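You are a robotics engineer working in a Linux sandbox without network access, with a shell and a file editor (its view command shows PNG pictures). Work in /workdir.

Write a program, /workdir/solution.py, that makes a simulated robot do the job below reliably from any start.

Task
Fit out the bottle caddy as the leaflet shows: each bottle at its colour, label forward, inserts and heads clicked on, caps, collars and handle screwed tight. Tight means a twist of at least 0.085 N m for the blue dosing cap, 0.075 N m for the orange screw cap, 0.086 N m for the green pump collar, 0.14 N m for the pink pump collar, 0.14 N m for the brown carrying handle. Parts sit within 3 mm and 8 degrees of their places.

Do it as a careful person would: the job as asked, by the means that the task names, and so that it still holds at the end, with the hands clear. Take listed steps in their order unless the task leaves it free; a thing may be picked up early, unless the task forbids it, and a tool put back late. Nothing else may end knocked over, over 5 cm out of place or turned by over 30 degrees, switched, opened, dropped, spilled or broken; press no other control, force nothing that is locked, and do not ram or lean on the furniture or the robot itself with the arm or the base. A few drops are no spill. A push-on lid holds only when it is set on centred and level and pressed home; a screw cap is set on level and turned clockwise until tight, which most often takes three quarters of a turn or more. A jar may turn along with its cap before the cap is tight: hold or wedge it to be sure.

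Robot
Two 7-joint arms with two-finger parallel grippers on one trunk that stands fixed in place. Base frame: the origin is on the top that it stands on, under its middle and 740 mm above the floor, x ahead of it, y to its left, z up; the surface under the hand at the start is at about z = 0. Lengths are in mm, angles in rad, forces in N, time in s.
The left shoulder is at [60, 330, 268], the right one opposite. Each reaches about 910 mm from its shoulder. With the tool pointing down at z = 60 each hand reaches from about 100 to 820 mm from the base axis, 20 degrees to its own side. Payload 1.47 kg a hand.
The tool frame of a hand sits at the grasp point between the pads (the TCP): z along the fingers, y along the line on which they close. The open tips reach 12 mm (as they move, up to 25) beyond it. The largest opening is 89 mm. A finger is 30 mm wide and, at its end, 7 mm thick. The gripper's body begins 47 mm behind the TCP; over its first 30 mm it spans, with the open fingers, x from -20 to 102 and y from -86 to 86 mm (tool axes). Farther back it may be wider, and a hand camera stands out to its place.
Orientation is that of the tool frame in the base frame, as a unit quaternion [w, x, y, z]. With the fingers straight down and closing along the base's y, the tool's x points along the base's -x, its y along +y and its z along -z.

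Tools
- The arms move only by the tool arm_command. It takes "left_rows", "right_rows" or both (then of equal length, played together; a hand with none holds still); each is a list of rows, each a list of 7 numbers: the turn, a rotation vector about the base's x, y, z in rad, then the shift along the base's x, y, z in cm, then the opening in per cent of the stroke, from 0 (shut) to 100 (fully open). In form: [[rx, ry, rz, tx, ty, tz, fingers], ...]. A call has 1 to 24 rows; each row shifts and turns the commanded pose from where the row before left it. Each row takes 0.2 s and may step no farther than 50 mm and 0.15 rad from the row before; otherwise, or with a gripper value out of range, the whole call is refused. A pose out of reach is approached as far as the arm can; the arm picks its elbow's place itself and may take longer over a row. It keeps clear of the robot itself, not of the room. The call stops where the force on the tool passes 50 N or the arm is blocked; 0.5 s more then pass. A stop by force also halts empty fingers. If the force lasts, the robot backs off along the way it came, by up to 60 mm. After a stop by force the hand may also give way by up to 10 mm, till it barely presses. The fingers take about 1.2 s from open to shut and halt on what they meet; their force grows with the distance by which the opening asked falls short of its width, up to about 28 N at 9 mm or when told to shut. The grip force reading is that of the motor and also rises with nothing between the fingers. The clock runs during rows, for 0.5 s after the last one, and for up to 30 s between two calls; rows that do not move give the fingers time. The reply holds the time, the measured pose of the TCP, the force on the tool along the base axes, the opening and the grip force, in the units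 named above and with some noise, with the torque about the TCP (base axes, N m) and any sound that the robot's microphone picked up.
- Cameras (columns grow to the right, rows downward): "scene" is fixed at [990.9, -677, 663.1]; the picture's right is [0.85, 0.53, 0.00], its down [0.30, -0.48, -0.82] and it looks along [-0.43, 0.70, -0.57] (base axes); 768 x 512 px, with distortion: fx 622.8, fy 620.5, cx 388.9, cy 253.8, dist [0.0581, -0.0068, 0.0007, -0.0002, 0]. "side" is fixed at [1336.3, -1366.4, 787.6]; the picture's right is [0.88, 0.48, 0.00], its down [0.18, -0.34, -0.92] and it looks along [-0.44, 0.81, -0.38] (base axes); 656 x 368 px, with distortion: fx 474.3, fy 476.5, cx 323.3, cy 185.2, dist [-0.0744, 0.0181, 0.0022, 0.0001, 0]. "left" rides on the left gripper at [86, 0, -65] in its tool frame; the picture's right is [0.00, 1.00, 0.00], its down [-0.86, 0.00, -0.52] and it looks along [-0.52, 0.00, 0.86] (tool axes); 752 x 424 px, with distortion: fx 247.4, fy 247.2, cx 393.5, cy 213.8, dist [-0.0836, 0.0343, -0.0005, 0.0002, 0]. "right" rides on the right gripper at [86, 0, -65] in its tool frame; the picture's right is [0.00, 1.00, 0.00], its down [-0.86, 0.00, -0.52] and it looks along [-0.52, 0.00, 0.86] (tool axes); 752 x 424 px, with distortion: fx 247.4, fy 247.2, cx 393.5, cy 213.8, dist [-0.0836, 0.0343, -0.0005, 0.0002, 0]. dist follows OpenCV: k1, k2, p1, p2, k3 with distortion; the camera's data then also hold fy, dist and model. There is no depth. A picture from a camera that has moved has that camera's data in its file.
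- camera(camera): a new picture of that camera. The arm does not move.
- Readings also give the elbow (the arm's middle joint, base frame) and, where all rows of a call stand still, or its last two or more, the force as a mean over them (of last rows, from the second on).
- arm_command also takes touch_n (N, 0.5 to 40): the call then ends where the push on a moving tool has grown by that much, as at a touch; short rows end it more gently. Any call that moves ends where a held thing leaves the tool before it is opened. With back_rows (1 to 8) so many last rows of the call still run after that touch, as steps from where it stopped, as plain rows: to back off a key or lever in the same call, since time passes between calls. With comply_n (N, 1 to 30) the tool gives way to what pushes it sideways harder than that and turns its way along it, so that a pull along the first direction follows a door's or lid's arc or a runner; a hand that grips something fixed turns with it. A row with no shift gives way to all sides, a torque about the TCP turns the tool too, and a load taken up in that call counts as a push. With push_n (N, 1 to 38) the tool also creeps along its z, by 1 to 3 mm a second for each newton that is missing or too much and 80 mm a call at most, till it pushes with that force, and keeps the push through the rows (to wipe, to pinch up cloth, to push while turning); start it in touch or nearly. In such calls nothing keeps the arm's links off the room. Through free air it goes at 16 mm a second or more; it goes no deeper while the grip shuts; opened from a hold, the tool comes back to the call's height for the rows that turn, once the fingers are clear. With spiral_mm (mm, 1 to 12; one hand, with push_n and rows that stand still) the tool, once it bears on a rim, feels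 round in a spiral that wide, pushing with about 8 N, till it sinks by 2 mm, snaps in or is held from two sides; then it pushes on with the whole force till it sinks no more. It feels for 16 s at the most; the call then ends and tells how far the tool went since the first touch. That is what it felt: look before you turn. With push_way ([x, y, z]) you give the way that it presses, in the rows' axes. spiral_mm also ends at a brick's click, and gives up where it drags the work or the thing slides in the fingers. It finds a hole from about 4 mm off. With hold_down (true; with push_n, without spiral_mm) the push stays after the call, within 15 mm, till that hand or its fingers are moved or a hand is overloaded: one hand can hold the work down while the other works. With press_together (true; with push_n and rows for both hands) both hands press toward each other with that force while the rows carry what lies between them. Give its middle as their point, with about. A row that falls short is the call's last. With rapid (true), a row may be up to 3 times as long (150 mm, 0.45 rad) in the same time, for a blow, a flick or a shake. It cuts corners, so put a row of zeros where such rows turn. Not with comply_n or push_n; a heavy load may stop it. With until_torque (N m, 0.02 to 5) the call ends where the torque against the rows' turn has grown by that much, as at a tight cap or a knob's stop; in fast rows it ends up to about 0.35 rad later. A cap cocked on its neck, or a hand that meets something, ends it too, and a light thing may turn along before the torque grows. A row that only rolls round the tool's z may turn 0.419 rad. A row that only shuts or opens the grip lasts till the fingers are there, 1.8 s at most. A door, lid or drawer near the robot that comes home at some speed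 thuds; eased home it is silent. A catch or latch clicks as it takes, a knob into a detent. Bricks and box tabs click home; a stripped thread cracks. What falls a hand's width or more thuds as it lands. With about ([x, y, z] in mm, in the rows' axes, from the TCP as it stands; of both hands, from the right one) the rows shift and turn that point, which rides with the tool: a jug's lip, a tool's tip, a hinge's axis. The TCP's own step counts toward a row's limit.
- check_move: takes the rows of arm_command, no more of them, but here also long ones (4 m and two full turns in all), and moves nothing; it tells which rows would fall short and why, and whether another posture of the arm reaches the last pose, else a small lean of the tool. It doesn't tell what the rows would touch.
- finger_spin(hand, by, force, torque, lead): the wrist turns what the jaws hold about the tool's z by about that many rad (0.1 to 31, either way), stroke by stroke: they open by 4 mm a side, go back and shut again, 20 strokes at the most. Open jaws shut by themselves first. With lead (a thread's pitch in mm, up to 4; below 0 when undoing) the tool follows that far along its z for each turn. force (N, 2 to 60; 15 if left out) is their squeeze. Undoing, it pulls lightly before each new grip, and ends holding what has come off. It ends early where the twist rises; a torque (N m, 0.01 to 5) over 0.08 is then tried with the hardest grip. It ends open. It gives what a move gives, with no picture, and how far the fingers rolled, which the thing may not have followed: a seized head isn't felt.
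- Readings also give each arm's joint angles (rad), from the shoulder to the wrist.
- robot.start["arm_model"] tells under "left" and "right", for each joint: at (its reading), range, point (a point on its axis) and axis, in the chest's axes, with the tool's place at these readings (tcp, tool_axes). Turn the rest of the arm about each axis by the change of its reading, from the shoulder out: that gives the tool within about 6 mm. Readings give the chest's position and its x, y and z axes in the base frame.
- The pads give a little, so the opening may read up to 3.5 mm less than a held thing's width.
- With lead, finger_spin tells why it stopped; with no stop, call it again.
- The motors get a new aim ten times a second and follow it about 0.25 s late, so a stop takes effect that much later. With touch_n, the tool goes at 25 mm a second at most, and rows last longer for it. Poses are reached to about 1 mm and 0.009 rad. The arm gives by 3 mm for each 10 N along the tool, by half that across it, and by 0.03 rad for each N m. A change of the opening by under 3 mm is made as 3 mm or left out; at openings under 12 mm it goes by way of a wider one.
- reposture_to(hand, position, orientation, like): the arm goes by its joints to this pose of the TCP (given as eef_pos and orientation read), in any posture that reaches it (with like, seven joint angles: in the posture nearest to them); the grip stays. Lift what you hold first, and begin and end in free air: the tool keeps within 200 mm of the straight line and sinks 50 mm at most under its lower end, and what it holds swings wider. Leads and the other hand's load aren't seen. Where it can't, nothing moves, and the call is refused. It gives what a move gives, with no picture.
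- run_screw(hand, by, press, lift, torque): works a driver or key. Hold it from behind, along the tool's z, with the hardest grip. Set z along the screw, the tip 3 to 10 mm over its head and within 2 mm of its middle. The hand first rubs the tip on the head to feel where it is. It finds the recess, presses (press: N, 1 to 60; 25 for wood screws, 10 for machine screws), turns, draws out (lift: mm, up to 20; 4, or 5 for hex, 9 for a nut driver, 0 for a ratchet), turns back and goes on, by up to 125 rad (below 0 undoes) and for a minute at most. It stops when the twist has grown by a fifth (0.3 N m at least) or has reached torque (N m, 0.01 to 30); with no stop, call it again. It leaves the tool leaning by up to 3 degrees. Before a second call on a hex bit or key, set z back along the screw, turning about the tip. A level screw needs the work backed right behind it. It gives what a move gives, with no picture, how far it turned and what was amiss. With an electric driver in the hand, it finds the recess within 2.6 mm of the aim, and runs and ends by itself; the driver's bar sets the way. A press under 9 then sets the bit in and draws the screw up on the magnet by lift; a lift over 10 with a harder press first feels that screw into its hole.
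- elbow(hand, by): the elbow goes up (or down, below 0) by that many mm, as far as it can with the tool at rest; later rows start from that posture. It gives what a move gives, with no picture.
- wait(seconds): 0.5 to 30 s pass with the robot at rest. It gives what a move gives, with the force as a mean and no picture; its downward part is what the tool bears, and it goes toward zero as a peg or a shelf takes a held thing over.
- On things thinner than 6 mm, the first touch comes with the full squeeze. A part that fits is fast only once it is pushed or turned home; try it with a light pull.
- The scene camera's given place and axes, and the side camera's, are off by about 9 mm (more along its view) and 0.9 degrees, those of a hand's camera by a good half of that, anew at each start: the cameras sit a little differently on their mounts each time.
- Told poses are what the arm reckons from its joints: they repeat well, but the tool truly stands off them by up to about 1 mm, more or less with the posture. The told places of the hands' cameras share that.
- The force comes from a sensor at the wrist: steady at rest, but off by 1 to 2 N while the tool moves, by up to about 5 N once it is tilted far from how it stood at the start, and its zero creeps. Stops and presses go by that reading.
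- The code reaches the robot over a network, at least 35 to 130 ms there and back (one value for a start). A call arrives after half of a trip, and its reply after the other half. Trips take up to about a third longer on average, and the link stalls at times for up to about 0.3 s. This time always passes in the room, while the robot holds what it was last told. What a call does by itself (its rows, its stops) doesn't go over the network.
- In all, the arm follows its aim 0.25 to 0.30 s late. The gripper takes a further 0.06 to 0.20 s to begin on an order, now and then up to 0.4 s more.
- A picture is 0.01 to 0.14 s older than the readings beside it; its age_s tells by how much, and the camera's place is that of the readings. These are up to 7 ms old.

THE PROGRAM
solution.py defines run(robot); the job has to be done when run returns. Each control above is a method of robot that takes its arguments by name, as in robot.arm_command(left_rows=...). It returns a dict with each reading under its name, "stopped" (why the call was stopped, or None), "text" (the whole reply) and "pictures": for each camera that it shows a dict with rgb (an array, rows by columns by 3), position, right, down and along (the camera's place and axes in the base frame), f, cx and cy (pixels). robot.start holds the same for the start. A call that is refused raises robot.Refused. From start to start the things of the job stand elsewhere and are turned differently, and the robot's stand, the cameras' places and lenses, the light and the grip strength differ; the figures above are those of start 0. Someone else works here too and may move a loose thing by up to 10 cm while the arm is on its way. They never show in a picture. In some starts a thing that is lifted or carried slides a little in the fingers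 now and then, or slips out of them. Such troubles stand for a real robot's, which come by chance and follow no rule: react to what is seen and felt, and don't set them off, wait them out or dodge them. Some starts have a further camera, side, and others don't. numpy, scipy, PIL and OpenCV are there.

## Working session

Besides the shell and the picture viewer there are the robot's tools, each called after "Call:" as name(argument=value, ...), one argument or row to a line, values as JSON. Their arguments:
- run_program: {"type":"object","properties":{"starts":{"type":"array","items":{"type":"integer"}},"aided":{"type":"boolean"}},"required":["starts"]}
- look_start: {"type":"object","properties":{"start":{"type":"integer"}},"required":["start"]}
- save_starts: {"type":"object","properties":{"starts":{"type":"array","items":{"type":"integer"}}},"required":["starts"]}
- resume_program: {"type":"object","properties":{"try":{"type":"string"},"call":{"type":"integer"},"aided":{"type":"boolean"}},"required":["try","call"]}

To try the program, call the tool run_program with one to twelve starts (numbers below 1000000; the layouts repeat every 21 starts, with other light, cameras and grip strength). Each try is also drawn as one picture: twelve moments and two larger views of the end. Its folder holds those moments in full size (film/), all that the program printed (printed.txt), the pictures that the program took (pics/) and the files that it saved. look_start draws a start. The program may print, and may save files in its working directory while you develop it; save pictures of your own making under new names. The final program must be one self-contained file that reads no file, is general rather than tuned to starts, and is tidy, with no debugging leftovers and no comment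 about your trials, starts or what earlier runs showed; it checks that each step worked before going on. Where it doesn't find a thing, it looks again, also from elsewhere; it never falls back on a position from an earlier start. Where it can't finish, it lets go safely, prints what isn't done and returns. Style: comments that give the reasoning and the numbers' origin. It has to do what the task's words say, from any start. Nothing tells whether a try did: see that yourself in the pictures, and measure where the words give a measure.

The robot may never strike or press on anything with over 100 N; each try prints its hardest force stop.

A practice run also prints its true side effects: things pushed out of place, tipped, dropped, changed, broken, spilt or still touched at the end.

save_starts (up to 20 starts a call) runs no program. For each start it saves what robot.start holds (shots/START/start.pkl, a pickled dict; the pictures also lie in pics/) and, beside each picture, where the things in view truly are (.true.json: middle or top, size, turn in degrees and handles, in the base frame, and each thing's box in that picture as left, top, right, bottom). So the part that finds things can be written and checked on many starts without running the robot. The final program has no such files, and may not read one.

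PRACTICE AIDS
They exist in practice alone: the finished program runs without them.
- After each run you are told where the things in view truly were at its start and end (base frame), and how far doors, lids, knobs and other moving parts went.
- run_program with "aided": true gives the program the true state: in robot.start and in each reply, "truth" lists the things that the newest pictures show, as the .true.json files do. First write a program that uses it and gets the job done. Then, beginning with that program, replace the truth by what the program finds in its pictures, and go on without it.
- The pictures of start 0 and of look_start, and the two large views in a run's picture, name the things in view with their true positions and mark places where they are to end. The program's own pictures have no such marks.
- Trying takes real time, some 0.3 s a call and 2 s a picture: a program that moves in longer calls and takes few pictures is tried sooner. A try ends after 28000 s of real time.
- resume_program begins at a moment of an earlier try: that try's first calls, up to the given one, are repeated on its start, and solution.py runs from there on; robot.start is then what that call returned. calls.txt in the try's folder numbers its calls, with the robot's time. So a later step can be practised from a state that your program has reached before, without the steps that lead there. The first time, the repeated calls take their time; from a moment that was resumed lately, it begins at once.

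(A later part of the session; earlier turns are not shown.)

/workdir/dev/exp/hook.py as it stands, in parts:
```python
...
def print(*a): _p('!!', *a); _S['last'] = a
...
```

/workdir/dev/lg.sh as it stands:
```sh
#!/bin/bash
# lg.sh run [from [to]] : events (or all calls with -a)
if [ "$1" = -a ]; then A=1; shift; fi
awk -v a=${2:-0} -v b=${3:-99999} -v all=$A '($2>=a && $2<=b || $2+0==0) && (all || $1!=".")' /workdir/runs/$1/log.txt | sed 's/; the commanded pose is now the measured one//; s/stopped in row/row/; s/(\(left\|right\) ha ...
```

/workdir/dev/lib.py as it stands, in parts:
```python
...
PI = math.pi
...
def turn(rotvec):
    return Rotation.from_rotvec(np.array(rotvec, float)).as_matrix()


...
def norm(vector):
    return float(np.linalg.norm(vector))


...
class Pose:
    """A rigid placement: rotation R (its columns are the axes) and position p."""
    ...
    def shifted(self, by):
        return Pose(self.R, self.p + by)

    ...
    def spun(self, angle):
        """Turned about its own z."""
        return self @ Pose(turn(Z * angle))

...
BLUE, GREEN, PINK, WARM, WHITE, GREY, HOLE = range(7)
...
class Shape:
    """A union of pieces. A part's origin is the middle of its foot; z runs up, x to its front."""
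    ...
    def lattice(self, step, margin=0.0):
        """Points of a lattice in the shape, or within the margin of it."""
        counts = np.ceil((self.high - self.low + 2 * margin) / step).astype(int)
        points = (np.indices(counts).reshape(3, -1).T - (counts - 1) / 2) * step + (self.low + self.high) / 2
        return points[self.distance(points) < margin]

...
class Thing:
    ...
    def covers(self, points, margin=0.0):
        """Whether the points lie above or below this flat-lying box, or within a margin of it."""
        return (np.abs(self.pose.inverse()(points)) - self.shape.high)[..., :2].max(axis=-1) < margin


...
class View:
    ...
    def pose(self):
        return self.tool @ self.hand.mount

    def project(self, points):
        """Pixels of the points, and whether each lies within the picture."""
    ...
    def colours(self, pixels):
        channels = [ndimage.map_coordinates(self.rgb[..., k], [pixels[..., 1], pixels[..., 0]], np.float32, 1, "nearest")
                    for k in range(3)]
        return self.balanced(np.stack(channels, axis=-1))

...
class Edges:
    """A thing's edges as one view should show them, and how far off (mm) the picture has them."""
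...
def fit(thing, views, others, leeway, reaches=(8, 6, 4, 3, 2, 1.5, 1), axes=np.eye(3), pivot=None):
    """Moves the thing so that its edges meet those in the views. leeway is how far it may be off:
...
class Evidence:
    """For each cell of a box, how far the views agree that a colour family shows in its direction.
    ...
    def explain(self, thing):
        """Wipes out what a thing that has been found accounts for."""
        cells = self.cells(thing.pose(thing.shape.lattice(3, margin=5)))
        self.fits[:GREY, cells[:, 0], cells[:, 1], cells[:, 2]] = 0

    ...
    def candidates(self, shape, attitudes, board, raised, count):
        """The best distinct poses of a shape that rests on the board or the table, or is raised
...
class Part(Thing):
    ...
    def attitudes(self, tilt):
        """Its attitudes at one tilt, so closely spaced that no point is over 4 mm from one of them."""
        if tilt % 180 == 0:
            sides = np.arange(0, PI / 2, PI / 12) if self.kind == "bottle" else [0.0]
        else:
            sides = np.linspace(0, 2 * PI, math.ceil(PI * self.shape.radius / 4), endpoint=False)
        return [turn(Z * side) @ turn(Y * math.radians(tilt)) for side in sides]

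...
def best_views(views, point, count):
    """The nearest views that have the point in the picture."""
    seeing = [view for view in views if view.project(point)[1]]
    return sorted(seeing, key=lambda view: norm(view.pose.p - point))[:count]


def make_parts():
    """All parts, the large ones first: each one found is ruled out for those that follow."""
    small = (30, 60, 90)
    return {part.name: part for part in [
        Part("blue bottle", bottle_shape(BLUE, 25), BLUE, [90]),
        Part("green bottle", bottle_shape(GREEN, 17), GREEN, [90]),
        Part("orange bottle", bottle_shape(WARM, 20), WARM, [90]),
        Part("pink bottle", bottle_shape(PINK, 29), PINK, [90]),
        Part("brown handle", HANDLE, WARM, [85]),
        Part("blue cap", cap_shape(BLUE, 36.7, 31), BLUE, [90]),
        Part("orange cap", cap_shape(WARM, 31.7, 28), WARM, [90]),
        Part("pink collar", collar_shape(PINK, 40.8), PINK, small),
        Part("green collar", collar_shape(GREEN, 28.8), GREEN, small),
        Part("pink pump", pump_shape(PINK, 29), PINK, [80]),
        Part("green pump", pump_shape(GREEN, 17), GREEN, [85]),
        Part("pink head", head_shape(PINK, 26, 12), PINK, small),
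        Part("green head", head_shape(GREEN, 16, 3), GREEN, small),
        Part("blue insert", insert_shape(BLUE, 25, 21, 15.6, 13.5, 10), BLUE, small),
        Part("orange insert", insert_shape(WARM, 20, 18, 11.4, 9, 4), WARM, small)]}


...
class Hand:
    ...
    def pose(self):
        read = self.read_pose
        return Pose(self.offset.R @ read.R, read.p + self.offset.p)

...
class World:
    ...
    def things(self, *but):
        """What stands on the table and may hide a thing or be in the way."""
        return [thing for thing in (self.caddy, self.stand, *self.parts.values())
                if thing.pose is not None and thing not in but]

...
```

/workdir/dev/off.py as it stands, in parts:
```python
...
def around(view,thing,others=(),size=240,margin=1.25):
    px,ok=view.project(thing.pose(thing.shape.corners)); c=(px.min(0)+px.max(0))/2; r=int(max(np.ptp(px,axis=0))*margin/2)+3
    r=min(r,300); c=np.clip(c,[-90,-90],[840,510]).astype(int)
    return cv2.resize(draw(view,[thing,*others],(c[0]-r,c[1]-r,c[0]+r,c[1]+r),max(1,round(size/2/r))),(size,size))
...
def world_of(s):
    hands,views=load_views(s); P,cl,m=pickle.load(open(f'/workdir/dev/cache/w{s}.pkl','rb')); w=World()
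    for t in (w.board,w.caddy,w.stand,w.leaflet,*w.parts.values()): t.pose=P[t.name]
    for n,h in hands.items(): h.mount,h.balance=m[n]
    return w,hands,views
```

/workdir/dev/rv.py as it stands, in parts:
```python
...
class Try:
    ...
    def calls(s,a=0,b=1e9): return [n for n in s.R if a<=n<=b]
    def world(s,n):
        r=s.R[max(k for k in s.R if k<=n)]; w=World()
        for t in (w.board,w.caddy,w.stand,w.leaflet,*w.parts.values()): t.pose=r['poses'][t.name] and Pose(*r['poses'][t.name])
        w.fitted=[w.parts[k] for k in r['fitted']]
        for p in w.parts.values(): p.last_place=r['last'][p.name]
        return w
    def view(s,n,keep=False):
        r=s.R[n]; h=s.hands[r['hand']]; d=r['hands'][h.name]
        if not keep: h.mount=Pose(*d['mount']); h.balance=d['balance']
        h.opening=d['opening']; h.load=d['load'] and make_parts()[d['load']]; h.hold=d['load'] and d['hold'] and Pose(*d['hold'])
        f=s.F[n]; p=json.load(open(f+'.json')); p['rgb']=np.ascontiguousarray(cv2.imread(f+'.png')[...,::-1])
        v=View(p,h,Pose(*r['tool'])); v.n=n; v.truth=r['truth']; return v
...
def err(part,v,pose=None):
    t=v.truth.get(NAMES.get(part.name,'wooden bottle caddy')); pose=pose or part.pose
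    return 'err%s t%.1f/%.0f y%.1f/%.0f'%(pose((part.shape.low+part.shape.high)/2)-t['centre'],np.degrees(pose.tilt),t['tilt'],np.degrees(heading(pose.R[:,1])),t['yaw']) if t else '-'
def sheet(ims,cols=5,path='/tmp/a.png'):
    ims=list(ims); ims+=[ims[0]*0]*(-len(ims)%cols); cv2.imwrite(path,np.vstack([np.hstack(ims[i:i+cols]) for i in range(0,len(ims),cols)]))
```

```bash
cd /workdir; W=150 bash dev/lg.sh -a 033_start16 128 164 | grep -v "camera\|arm 1 .*F" | cut -c1-150; echo; grep -h "search orange bottle" runs/033_start34/log.txt | cut -c1-150; echo;  W=150 bash dev/lg.sh 033_start20 268 345; grep -h "search blue bottle" runs/033_start20/log.txt | cut -c1-150
```

```text
. 128 214s r arm 3 [425.5 -182.9 159.7] F [0.2 -0.2 0.7] Tz-0.010 o53.9 j1 0.63 j7 -1.19 
. 129 217s r arm 12 [485.8 -180.0 116.2] F [0.3 -0.3 0.8] Tz0.000 o53.9 j1 0.53 j7 0.28 
. 132 219s r arm 4 [425.0 -181.9 158.8] F [-0.2 0.2 0.8] Tz0.000 o53.9 j1 0.54 j7 0.38 
. 135 222s r arm 4 [355.0 -183.5 116.6] F [0.0 0.0 0.9] Tz0.000 o53.9 j1 0.60 j7 0.48 
< 137 222s refit_caddy True [422.1 -62.6 8.0] t0.0 y1.5 err[-0.8 -0.6 -0.0] t0/0 y92/92
< 137 222s refit blue bottle 0.73 nv3 [424.8 -182.5 14.1] t0.0 y1.6 err[-1.0 -0.5 -1.8] t0/0 y92/91
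< 137 222s look_over right blue bottle 0.5 -1.9 lean 0.0 turn 0.1 err[-1.0 -0.5 -1.8] t0/0 y92/91
## 137 222s green bottle cpu 67
> 137 222s examine green bottle
. 138 228s r arm 20 [503.0 -274.3 148.7] F [-0.4 0.3 0.8] Tz0.000 o53.9 j1 0.18 j7 2.40 
. 141 232s r arm 12 [503.4 -274.4 148.7] F [-0.1 -0.3 0.6] Tz0.000 o53.9 j1 0.15 j7 0.80 
. 144 235s r arm 7 [503.4 -274.5 168.8] F [0.2 -0.1 0.8] Tz0.000 o53.9 j1 0.15 j7 0.00 
. 145 237s r rep 0 [502.9 -274.9 168.7] F [-0.1 0.1 0.4] Tz0.000 o53.9 j1 0.15 j7 -0.80 
. 149 242s r arm 12 [503.2 -275.1 149.0] F [0.0 -0.1 0.6] Tz0.000 o53.9 j1 0.12 j7 -2.40 
< 151 243s search green bottle board 0.73 [502.7 -274.8 6.6] t0.2 y0.7 err[-1.1 0.1 -1.3] t0/0 y91/92
< 151 243s best_plan green bottle right lean 0>0 width 44 open 58 cpu 69
> 151 243s pick green bottle
!! 151 243s green bottle: the right arm has no safe posture for a move
> 151 243s recover green bottle
> 151 243s review
. 152 247s r arm 4 [470.4 -252.0 230.7] F [0.3 0.0 0.6] Tz-0.010 o58.0 j1 0.15 j7 -2.34 
!! 154 248s green bottle: the right arm has no safe posture for a move
> 154 248s recover green bottle
> 154 248s review
!! 157 250s green bottle: the right arm has no safe posture for a move
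!! 157 250s GIVEUP the green bottle could not be fitted
## 157 250s orange bottle cpu 71
> 157 250s examine orange bottle
!! 157 250s orange bottle: the right arm has no safe posture for a move
> 157 250s recover orange bottle
> 157 250s review
!! 157 250s orange bottle: the right arm has no safe posture for a move
> 157 250s recover orange bottle
> 157 250s review
!! 157 250s orange bottle: the right arm has no safe posture for a move
!! 157 250s GIVEUP the orange bottle could not be fitted
## 157 250s pink bottle cpu 72
> 157 250s examine pink bottle
. 158 253s r arm 4 [401.9 -277.6 148.6] F [0.0 -0.5 0.7] Tz0.000 o58.0 j1 0.14 j7 -2.40 
!! 160 254s pink bottle: the right arm has no safe posture for a move
> 160 254s recover pink bottle
> 160 254s review
. 161 256s r arm 4 [369.7 -255.3 230.2] F [0.0 -0.2 0.4] Tz-0.010 o58.0 j1 0.19 j7 -2.34 

<  62 88s search orange bottle board 0.25 [560.9 -429.6 22.0] t90.6 y-61.6 err[-19.8 32.4 -0.7] t91/90 y-149/-149 age0
<  258 377s search orange bottle board 0.02 [233.5 151.4 17.0] t86.4 y-166.3 err[-331.8 619.3 -1.8] t86/90 y5/-149 age0
<  313 452s search orange bottle board 0.27 [561.2 -430.2 22.1] t91.3 y-69.0 err[-19.6 31.7 -1.1] t91/90 y-149/-149 age0
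<  325 480s search orange bottle board 0.11 [411.8 26.7 10.9] t11.5 y85.4 err[-139.5 455.1 38.0] t11/90 y175/-149 age0
<  379 558s search orange bottle board 0.16 [539.1 -394.0 2.4] t4.3 y-59.5 err[-17.3 28.3 30.4] t4/90 y30/-149 age0

< 272 425s refit blue bottle 0.66 nv2 [308.3 -278.8 21.4] t90.8 y-43.4 err[-2.0 -0.3 -1.3] t91/90 y168/137
< 277 431s refit blue bottle 0.64 nv3 [308.1 -279.0 21.5] t90.9 y-43.5 err[-2.2 -0.5 -1.3] t91/90 y177/137
< 280 434s follow_load right 0.55>0.62 d[-1.0 0.1 -0.6] r[0.7 -1.5 -0.9] err[-1.6 -1.2 -1.2] t91/90 y171/136
> 280 434s set_down right
< 284 439s follow_load right 0.66>0.66 d[0.2 0.1 0.3] r[0.0 0.4 -0.2] err[-2.6 1.5 -0.9] t90/89 y62/27
> 290 448s examine blue bottle
< 303 466s search blue bottle board 0.39 [454.4 -275.5 28.7] t89.2 y-119.4 err[-0.3 0.9 -0.7] t89/90 y-99/-119
> 303 466s free_up blue bottle
> 303 466s shift blue bottle
< 303 466s best_plan blue bottle right lean 49>40 width 44 open 60 cpu 90
> 303 466s pick blue bottle
< 314 485s refit blue bottle 0.27 nv2 [454.3 -275.1 27.1] t88.5 y-119.3 err[-0.4 1.3 -1.6] t89/90 y-88/-119
!! 314 485s blue bottle: the blue bottle is not where it was
> 314 485s recover blue bottle
> 314 485s review
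< 328 504s refit_caddy True [424.3 30.5 8.0] t0.0 y-0.0 err[-0.6 0.5 0.0] t0/0 y90/90
< 328 504s search blue bottle board 0.25 [454.0 -275.8 29.4] t89.3 y85.8 err[-0.6 0.9 -0.1] t89/90 y-120/-119
> 328 504s survey
<  63 90s search blue bottle board 0.54 [308.9 -278.0 21.3] t90.2 y-43.1 err[-1.3 0.4 -0.9] t90/90 y148/137 age0
<  263 405s search blue bottle board 0.61 [309.5 -277.8 21.0] t90.0 y-43.0 err[-0.5 0.5 -0.9] t90/90 y136/137 age0
<  303 466s search blue bottle board 0.39 [454.4 -275.5 28.7] t89.2 y-119.4 err[-0.3 0.9 -0.7] t89/90 y-99/-119 age0
<  328 504s search blue bottle board 0.25 [454.0 -275.8 29.4] t89.3 y85.8 err[-0.6 0.9 -0.1] t89/90 y-120/-119 age0
<  381 591s search blue bottle board 0.28 [453.7 -275.9 27.9] t88.8 y116.3 err[-0.7 1.0 -1.2] t89/90 y-120/-119 age0
<  398 637s search blue bottle board 0.25 [453.9 -275.1 28.1] t88.5 y-119.5 err[-0.8 1.3 -0.6] t89/90 y-95/-119 age0
<  453 725s search blue bottle board 0.28 [453.8 -275.8 27.5] t88.8 y132.0 err[-0.7 1.1 -1.6] t89/90 y-120/-119 age0
<  896 1436s search blue bottle board 0.22 [453.9 -275.5 29.2] t89.2 y90.3 err[-0.8 0.9 -0.3] t89/90 y-119/-119 age0
<  950 1523s search blue bottle board 0.26 [453.9 -275.9 28.1] t89.0 y120.2 err[-0.6 0.9 -1.2] t89/90 y-120/-119 age0
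<  1189 1939s search blue bottle board 0.25 [453.8 -275.5 28.2] t88.7 y165.0 err[-0.8 1.0 -0.7] t89/90 y-119/-119 age0
<  1243 2022s search blue bottle board 0.28 [453.7 -275.9 27.9] t88.9 y103.8 err[-0.8 0.9 -1.3] t89/90 y-120/-119 age0
```

```bash
cd /workdir/dev; cat show.py; head -3 ../runs/033_start16/calls.txt; grep -c reposture ../runs/033_start16/calls.txt; grep reposture ../runs/033_start16/calls.txt | head -2 | cut -c1-200; cat > a_.py <<'EOF'
from rv import *
ims=[]
T=Try('033_start20'); w=T.world(305); p=w.parts['blue bottle']
for n in T.calls(291,314)[:6]: ims.append(around(T.view(n),p,size=300,margin=1.5))
T=Try('033_start34'); w=T.world(300); p=w.parts['orange bottle']; p.pose=Pose(turn(Z*np.radians(121))@turn(Y*PI/2),[0,0,0]); p.pose=p.pose.shifted([555,-419,22]-p.middle)
vs=best_views([T.view(n) for n in T.calls(0,62)],p.middle,6)
for v in vs: ims.append(around(v,p,size=300,margin=1.5))
sheet(ims,4)
EOF
python a_.py
```

```text
from rv import *
import sys
T=Try(sys.argv[1]); name=sys.argv[2]; ims=[]
ns=T.calls(int(sys.argv[3]),int(sys.argv[4]))
for n in ns:
    v=T.view(n); w=T.world(n); p=w.parts[name]
    th=v.load if v.load and v.hand.load.name==name else p
    if th.pose is None: th.pose=next((T.world(m).parts[name].pose for m in sorted(T.R,key=lambda m:abs(m-n)) if T.R[m]['poses'][name]),None)
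    im=around(v,th,[],int(sys.argv[5]) if len(sys.argv)>5 else 300,1.4); cv2.putText(im,str(n),(3,14),0,.5,(255,255,0),1); ims.append(im)
sheet(ims,4)
1 1.0 s arm_command
2 4.6 s reposture_to
3 5.5 s arm_command
19
2 4.6 s reposture_to
5 10.3 s reposture_to
```

View /tmp/a.png

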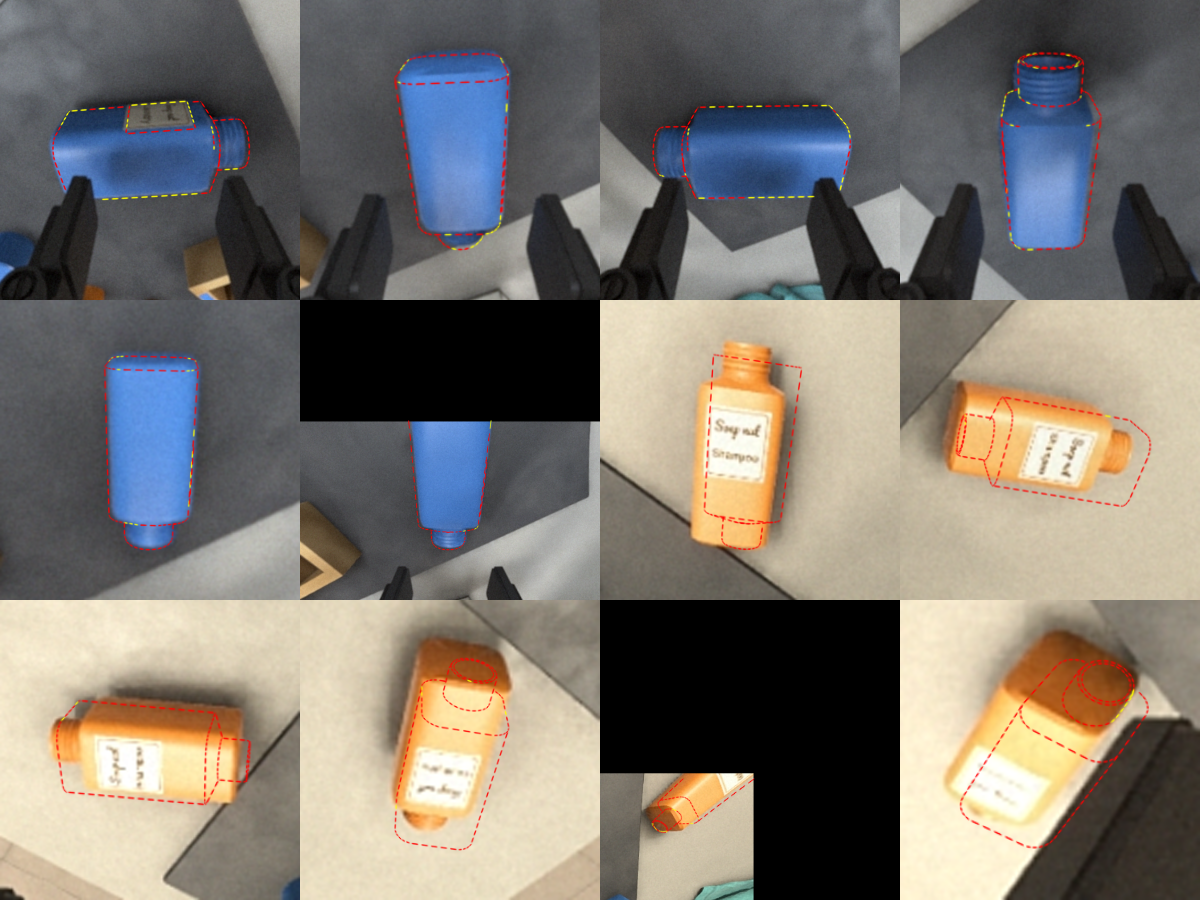

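```bash
cd /workdir/dev; sed -n '/def balance_white/,/^def [a-z]/p' src/24_calibrate.py | head -30; cat > a_.py <<'EOF'
from rv import *
def hs(c):
    h,s,v=cv2.cvtColor(np.float32(c).reshape(1,1,3),cv2.COLOR_RGB2HSV)[0,0]; return '%3.0f/%.2f/%.2f'%(h,s,v)
def report(tag,w,views):
    out=[]
    for hn in ('right','left'):
        vs=[v for v in views if v.hand.name==hn]; res={}
        grid=np.array(list(itertools.product(range(330,680,15),range(-520,521,15),[0])),float)
        sets={'board':grid[w.board.covers(grid,-15)]+8*Z,'table':grid[~w.board.covers(grid,25)]}
        for nm in ('blue insert','orange insert','pink head'):
            p=w.parts[nm]
            if p.pose is not None: sets[nm]=p.pose(p.shape.lattice(3))
        for k,pts in sets.items():
            C=[]
            for v in vs:
                px,ok=v.project(pts); ok&=np.linalg.norm(pts-v.pose.p,axis=1)<400
                if ok.any(): C.append(v.colours(px[ok]))
            if C: res[k]=hs(np.median(np.vstack(C),axis=0))
        out.append(' '.join(k[0]+k.split()[-1][0]+' '+x for k,x in res.items()))
    print(tag,' | '.join(out))
for s in (0,2,4,5,7,9,12,13):
    w,h,views=world_of(s); report(s,w,views)
for s in (10,14,15,16,17,19,20,24,33,34):
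    T=Try('033_start%d'%s); n=sorted(T.R)[17]; w=T.world(n); T.view(n); T.view(sorted(T.R)[-1])
    for hn,h in T.hands.items(): d=T.R[n]['hands'][hn]; h.mount=Pose(*d['mount']); h.balance=d['balance']
    report(s,w,[T.view(k,True) for k in sorted(T.R)[:16]])
EOF
python a_.py
```

```text
def balance_white(hand, views):
    """Most of what a camera sees of the table and the board is grey."""
    ground = np.indices((20, 40, 1)).reshape(3, -1).T * 20.0 + [300, -400, 4]
    hand.balance = np.ones(3)
    colours = np.vstack([view.colours(pixels[seen]) for view in views for pixels, seen in [view.project(ground)]])
    hand.balance = np.median(colours.mean(axis=1, keepdims=True) / (colours + 1e-3), axis=0)


def calibrate(views, things, reaches):
0 bb 134/0.01/0.36 tt 214/0.01/0.75 bi 215/0.35/0.74 oi  32/0.37/0.83 | bb 339/0.01/0.36 tt  49/0.03/0.62 oi  32/0.32/0.78 ph 339/0.30/0.84
2 bb 289/0.00/0.32 tt  43/0.02/0.62 bi 214/0.31/0.70 oi  35/0.34/0.72 | bb 238/0.03/0.35 tt  58/0.03/0.62 oi  32/0.36/0.78 ph 341/0.31/0.89
4 bb 149/0.01/0.34 tt 211/0.03/0.66 bi 213/0.35/0.73 oi  33/0.39/0.79 | bb 235/0.02/0.34 tt  43/0.05/0.61 bi 214/0.32/0.60 oi  30/0.38/0.72 ph 343/0.33/0.88
5 bb 253/0.01/0.29 tt  92/0.01/0.59 bi 213/0.31/0.60 oi  32/0.36/0.72 | bb 233/0.03/0.27 tt  40/0.05/0.53 oi  31/0.39/0.58 ph 341/0.32/0.71
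7 bb 231/0.01/0.28 tt 195/0.01/0.56 bi 214/0.34/0.61 oi  30/0.40/0.63 | bb 231/0.03/0.27 tt  49/0.05/0.54 oi  30/0.39/0.58 ph 342/0.34/0.77
9 bb  44/0.01/0.35 tt  45/0.04/0.77 bi 210/0.21/0.76 oi  33/0.34/0.85 | bb 238/0.03/0.41 tt  49/0.03/0.72 oi  32/0.36/0.74 ph 336/0.24/0.97
12 bb  29/0.03/0.36 tt  37/0.00/0.76 bi 213/0.30/0.76 oi  31/0.38/0.83 | bb 291/0.01/0.33 tt  42/0.06/0.57 bi 212/0.30/0.70 oi  31/0.37/0.76 ph 347/0.33/0.78
13 bb 205/0.05/0.28 tt  49/0.03/0.52 bi 214/0.32/0.74 oi  33/0.36/0.80 | bb 254/0.01/0.29 tt  39/0.05/0.58 bi 214/0.33/0.61 oi  31/0.39/0.74 ph 342/0.32/0.85
10 bb  32/0.04/0.37 tt  77/0.01/0.74 bi 214/0.31/0.76 oi  32/0.35/0.83 | bb 224/0.01/0.36 tt  45/0.05/0.64 bi 215/0.31/0.71 ph 343/0.32/0.90
14 bb 195/0.01/0.30 tt 187/0.01/0.62 bi 213/0.33/0.65 oi  31/0.37/0.72 | bb 232/0.02/0.32 tt  48/0.04/0.57 oi  29/0.33/0.75 ph 342/0.34/0.78
15 bb  96/0.01/0.33 tt  61/0.01/0.69 bi 215/0.34/0.77 oi  31/0.39/0.70 | bb 342/0.01/0.34 tt  48/0.04/0.61 bi 213/0.32/0.68 oi  32/0.35/0.77 ph 342/0.31/0.87
16 bb  29/0.02/0.34 tt  87/0.01/0.71 bi 214/0.30/0.71 oi  34/0.33/0.78 | bb 251/0.02/0.34 tt  45/0.03/0.61 bi 215/0.29/0.70 oi  33/0.34/0.69 ph 340/0.30/0.85
17 bb  82/0.02/0.27 tt 211/0.01/0.53 bi 215/0.35/0.58 oi  33/0.39/0.64 | bb 316/0.01/0.31 tt  58/0.03/0.60 oi  32/0.38/0.66 ph 340/0.32/0.83
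19 bb 119/0.01/0.31 tt  31/0.05/0.63 bi 213/0.29/0.72 oi  32/0.39/0.73 | bb 255/0.01/0.28 tt  50/0.05/0.51 bi 213/0.32/0.58 ph 345/0.34/0.73
20 bb 134/0.01/0.35 tt 170/0.01/0.72 bi 214/0.32/0.78 oi  32/0.37/0.78 | bb   4/0.01/0.34 tt  38/0.05/0.62 bi 214/0.31/0.72 oi  30/0.35/0.77 ph 341/0.30/0.91
24 bb  58/0.02/0.29 tt  99/0.01/0.64 bi 214/0.33/0.63 oi  33/0.36/0.69 | bb 271/0.01/0.35 tt  47/0.03/0.65 oi  31/0.33/0.74 ph 337/0.27/0.91
33 bb  28/0.04/0.34 tt 193/0.01/0.71 bi 214/0.31/0.80 oi  32/0.37/0.74 | bb 282/0.01/0.34 tt  49/0.03/0.60 bi 214/0.31/0.70 oi  30/0.34/0.74 ph 342/0.31/0.81
34 bb 205/0.02/0.41 tt  35/0.04/0.78 bi 214/0.33/0.78 oi  33/0.35/0.86 | bb 321/0.01/0.36 tt  51/0.02/0.61 bi 213/0.32/0.63 oi  33/0.30/0.80 ph 334/0.26/0.88
```

```bash
cd /workdir/dev; cat > a_.py <<'EOF'
from rv import *
T=Try('033_start20'); w=T.world(305); p=w.parts['blue bottle']; vs=[T.view(n) for n in T.calls(291,314)[:6]]
print(p.pose.R.round(2),p.pose.p)
for v in vs:
    e=Edges(v,p,[],2.5); big=e.weight>0.5*e.weight.max()
    px=v.project(e.points+e.across*4)[0]; c=np.median(v.colours(px[big]),axis=0)
    print(v.n,'clar %.2f'%np.average(e.clarity,weights=e.weight),'off',np.percentile(e.offset[e.clarity>.3],[10,50,90]),'out',c,cv2.cvtColor(np.float32(c).reshape(1,1,3),cv2.COLOR_RGB2HSV)[0,0])
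P=p.pose
for a in range(-45,46,15):
    p.pose=P.spun(np.radians(a)); s=fit(p,vs[:4],[],[3,3,3,.2,.2,.2],(4,3,2,1.5,1)); print(a,round(s,2),np.degrees(np.arcsin(p.pose.R[2,:])).round(0),err(p,vs[0]))
T=Try('033_start34'); n=sorted(T.R)[17]; w=T.world(n)
for hn,h in T.hands.items(): d=T.R[n]['hands'][hn]; h.mount=Pose(*d['mount']); h.balance=d['balance']
views=[T.view(k,True) for k in sorted(T.R)[:16]]; p=w.parts['orange bottle']
E=Evidence(views,[400,-540,2],[740,-250,170])
for th in w.things(p): E.explain(th)
body=Shape(*p.shape.pieces[:-1])
for t in (0,90):
    for sc,P in E.candidates(body,p.attitudes(t),w.board,0,5): print(t,round(sc,2),P(body.middle),P.axis)
cv2.imwrite('/tmp/a.png',cv2.resize(np.hstack([(E.fits[WARM,:,:,k]*255).astype(np.uint8) for k in (1,4,7,10,13)]),None,fx=3,fy=3,interpolation=0))
EOF
python a_.py
```

```text
[[-0.5   0.02 -0.87]
 [-0.87  0.04  0.5 ]
 [ 0.04  1.   -0.  ]] [ 452.85 -274.12   29.73]
294 clar 0.68 off [-1.71 -0.47  1.23] out [0.24 0.26 0.27] [200.56   0.13   0.27]
297 clar 0.51 off [-1.88 -0.04  1.25] out [0.3 0.3 0.3] [268.95   0.01   0.3 ]
300 clar 0.48 off [-1.51 -0.09  0.98] out [0.25 0.25 0.26] [234.81   0.05   0.26]
303 clar 0.36 off [-2.07 -0.31  1.05] out [0.35 0.36 0.38] [219.11   0.08   0.38]
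306 clar 0.22 off [-1.38 -0.03  1.17] out [0.28 0.28 0.29] [223.48   0.05   0.29]
309 clar 0.28 off [-1.74 -1.13  0.88] out [0.28 0.29 0.29] [207.54   0.03   0.29]
-45 0.19 [-50.  40.   1.] err[-0.18  2.54 -1.86] t88.8/90 y-117.0/-119
-30 0.25 [-15.  75.  -0.] err[-0.18  1.54 -0.24] t90.4/90 y-120.4/-119
-15 0.38 [-4. 86. -0.] err[-0.78  1.32 -0.78] t90.1/90 y-121.4/-119
0 0.38 [ 1. 89. -0.] err[-1.02  1.25 -0.55] t90.4/90 y90.9/-119
15 0.35 [ 2. 88. -0.] err[-0.89  1.1  -0.5 ] t90.3/90 y68.8/-119
30 0.19 [23. 67. -1.] err[-0.7   1.77  0.13] t91.2/90 y63.9/-119
45 0.12 [50. 40.  1.] err[-0.87  1.17 -1.6 ] t89.1/90 y59.5/-119
0 0.36 [ 537.37 -392.37   48.  ] [0. 0. 1.]
0 0.15 [ 545.41 -368.     60.  ] [0. 0. 1.]
0 0.11 [ 569. -457.   48.] [0. 0. 1.]
90 0.36 [ 533.62 -381.86   21.  ] [-0.1   0.99  0.  ]
90 0.35 [ 542.27 -373.83   29.  ] [0.44 0.9  0.  ]
90 0.35 [ 530.91 -398.66   21.  ] [-0.62 -0.79  0.  ]
90 0.34 [ 536.48 -405.94   21.  ] [-0.24 -0.97  0.  ]
90 0.34 [ 541.97 -410.26   21.  ] [ 0.17 -0.98  0.  ]
```

```bash
cd /workdir; ls; wc -l dev/src/*.py
```

```text
dev
pics
runs
shots
solution.py
start0
view
   133 dev/src/00_geometry.py
   208 dev/src/10_shapes.py
   206 dev/src/20_vision.py
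    94 dev/src/22_search.py
    82 dev/src/24_calibrate.py
   139 dev/src/26_parts.py
   405 dev/src/30_arm.py
   221 dev/src/40_world.py
   187 dev/src/45_plan.py
   304 dev/src/50_skills.py
   192 dev/src/60_task.py
  2171 total
```

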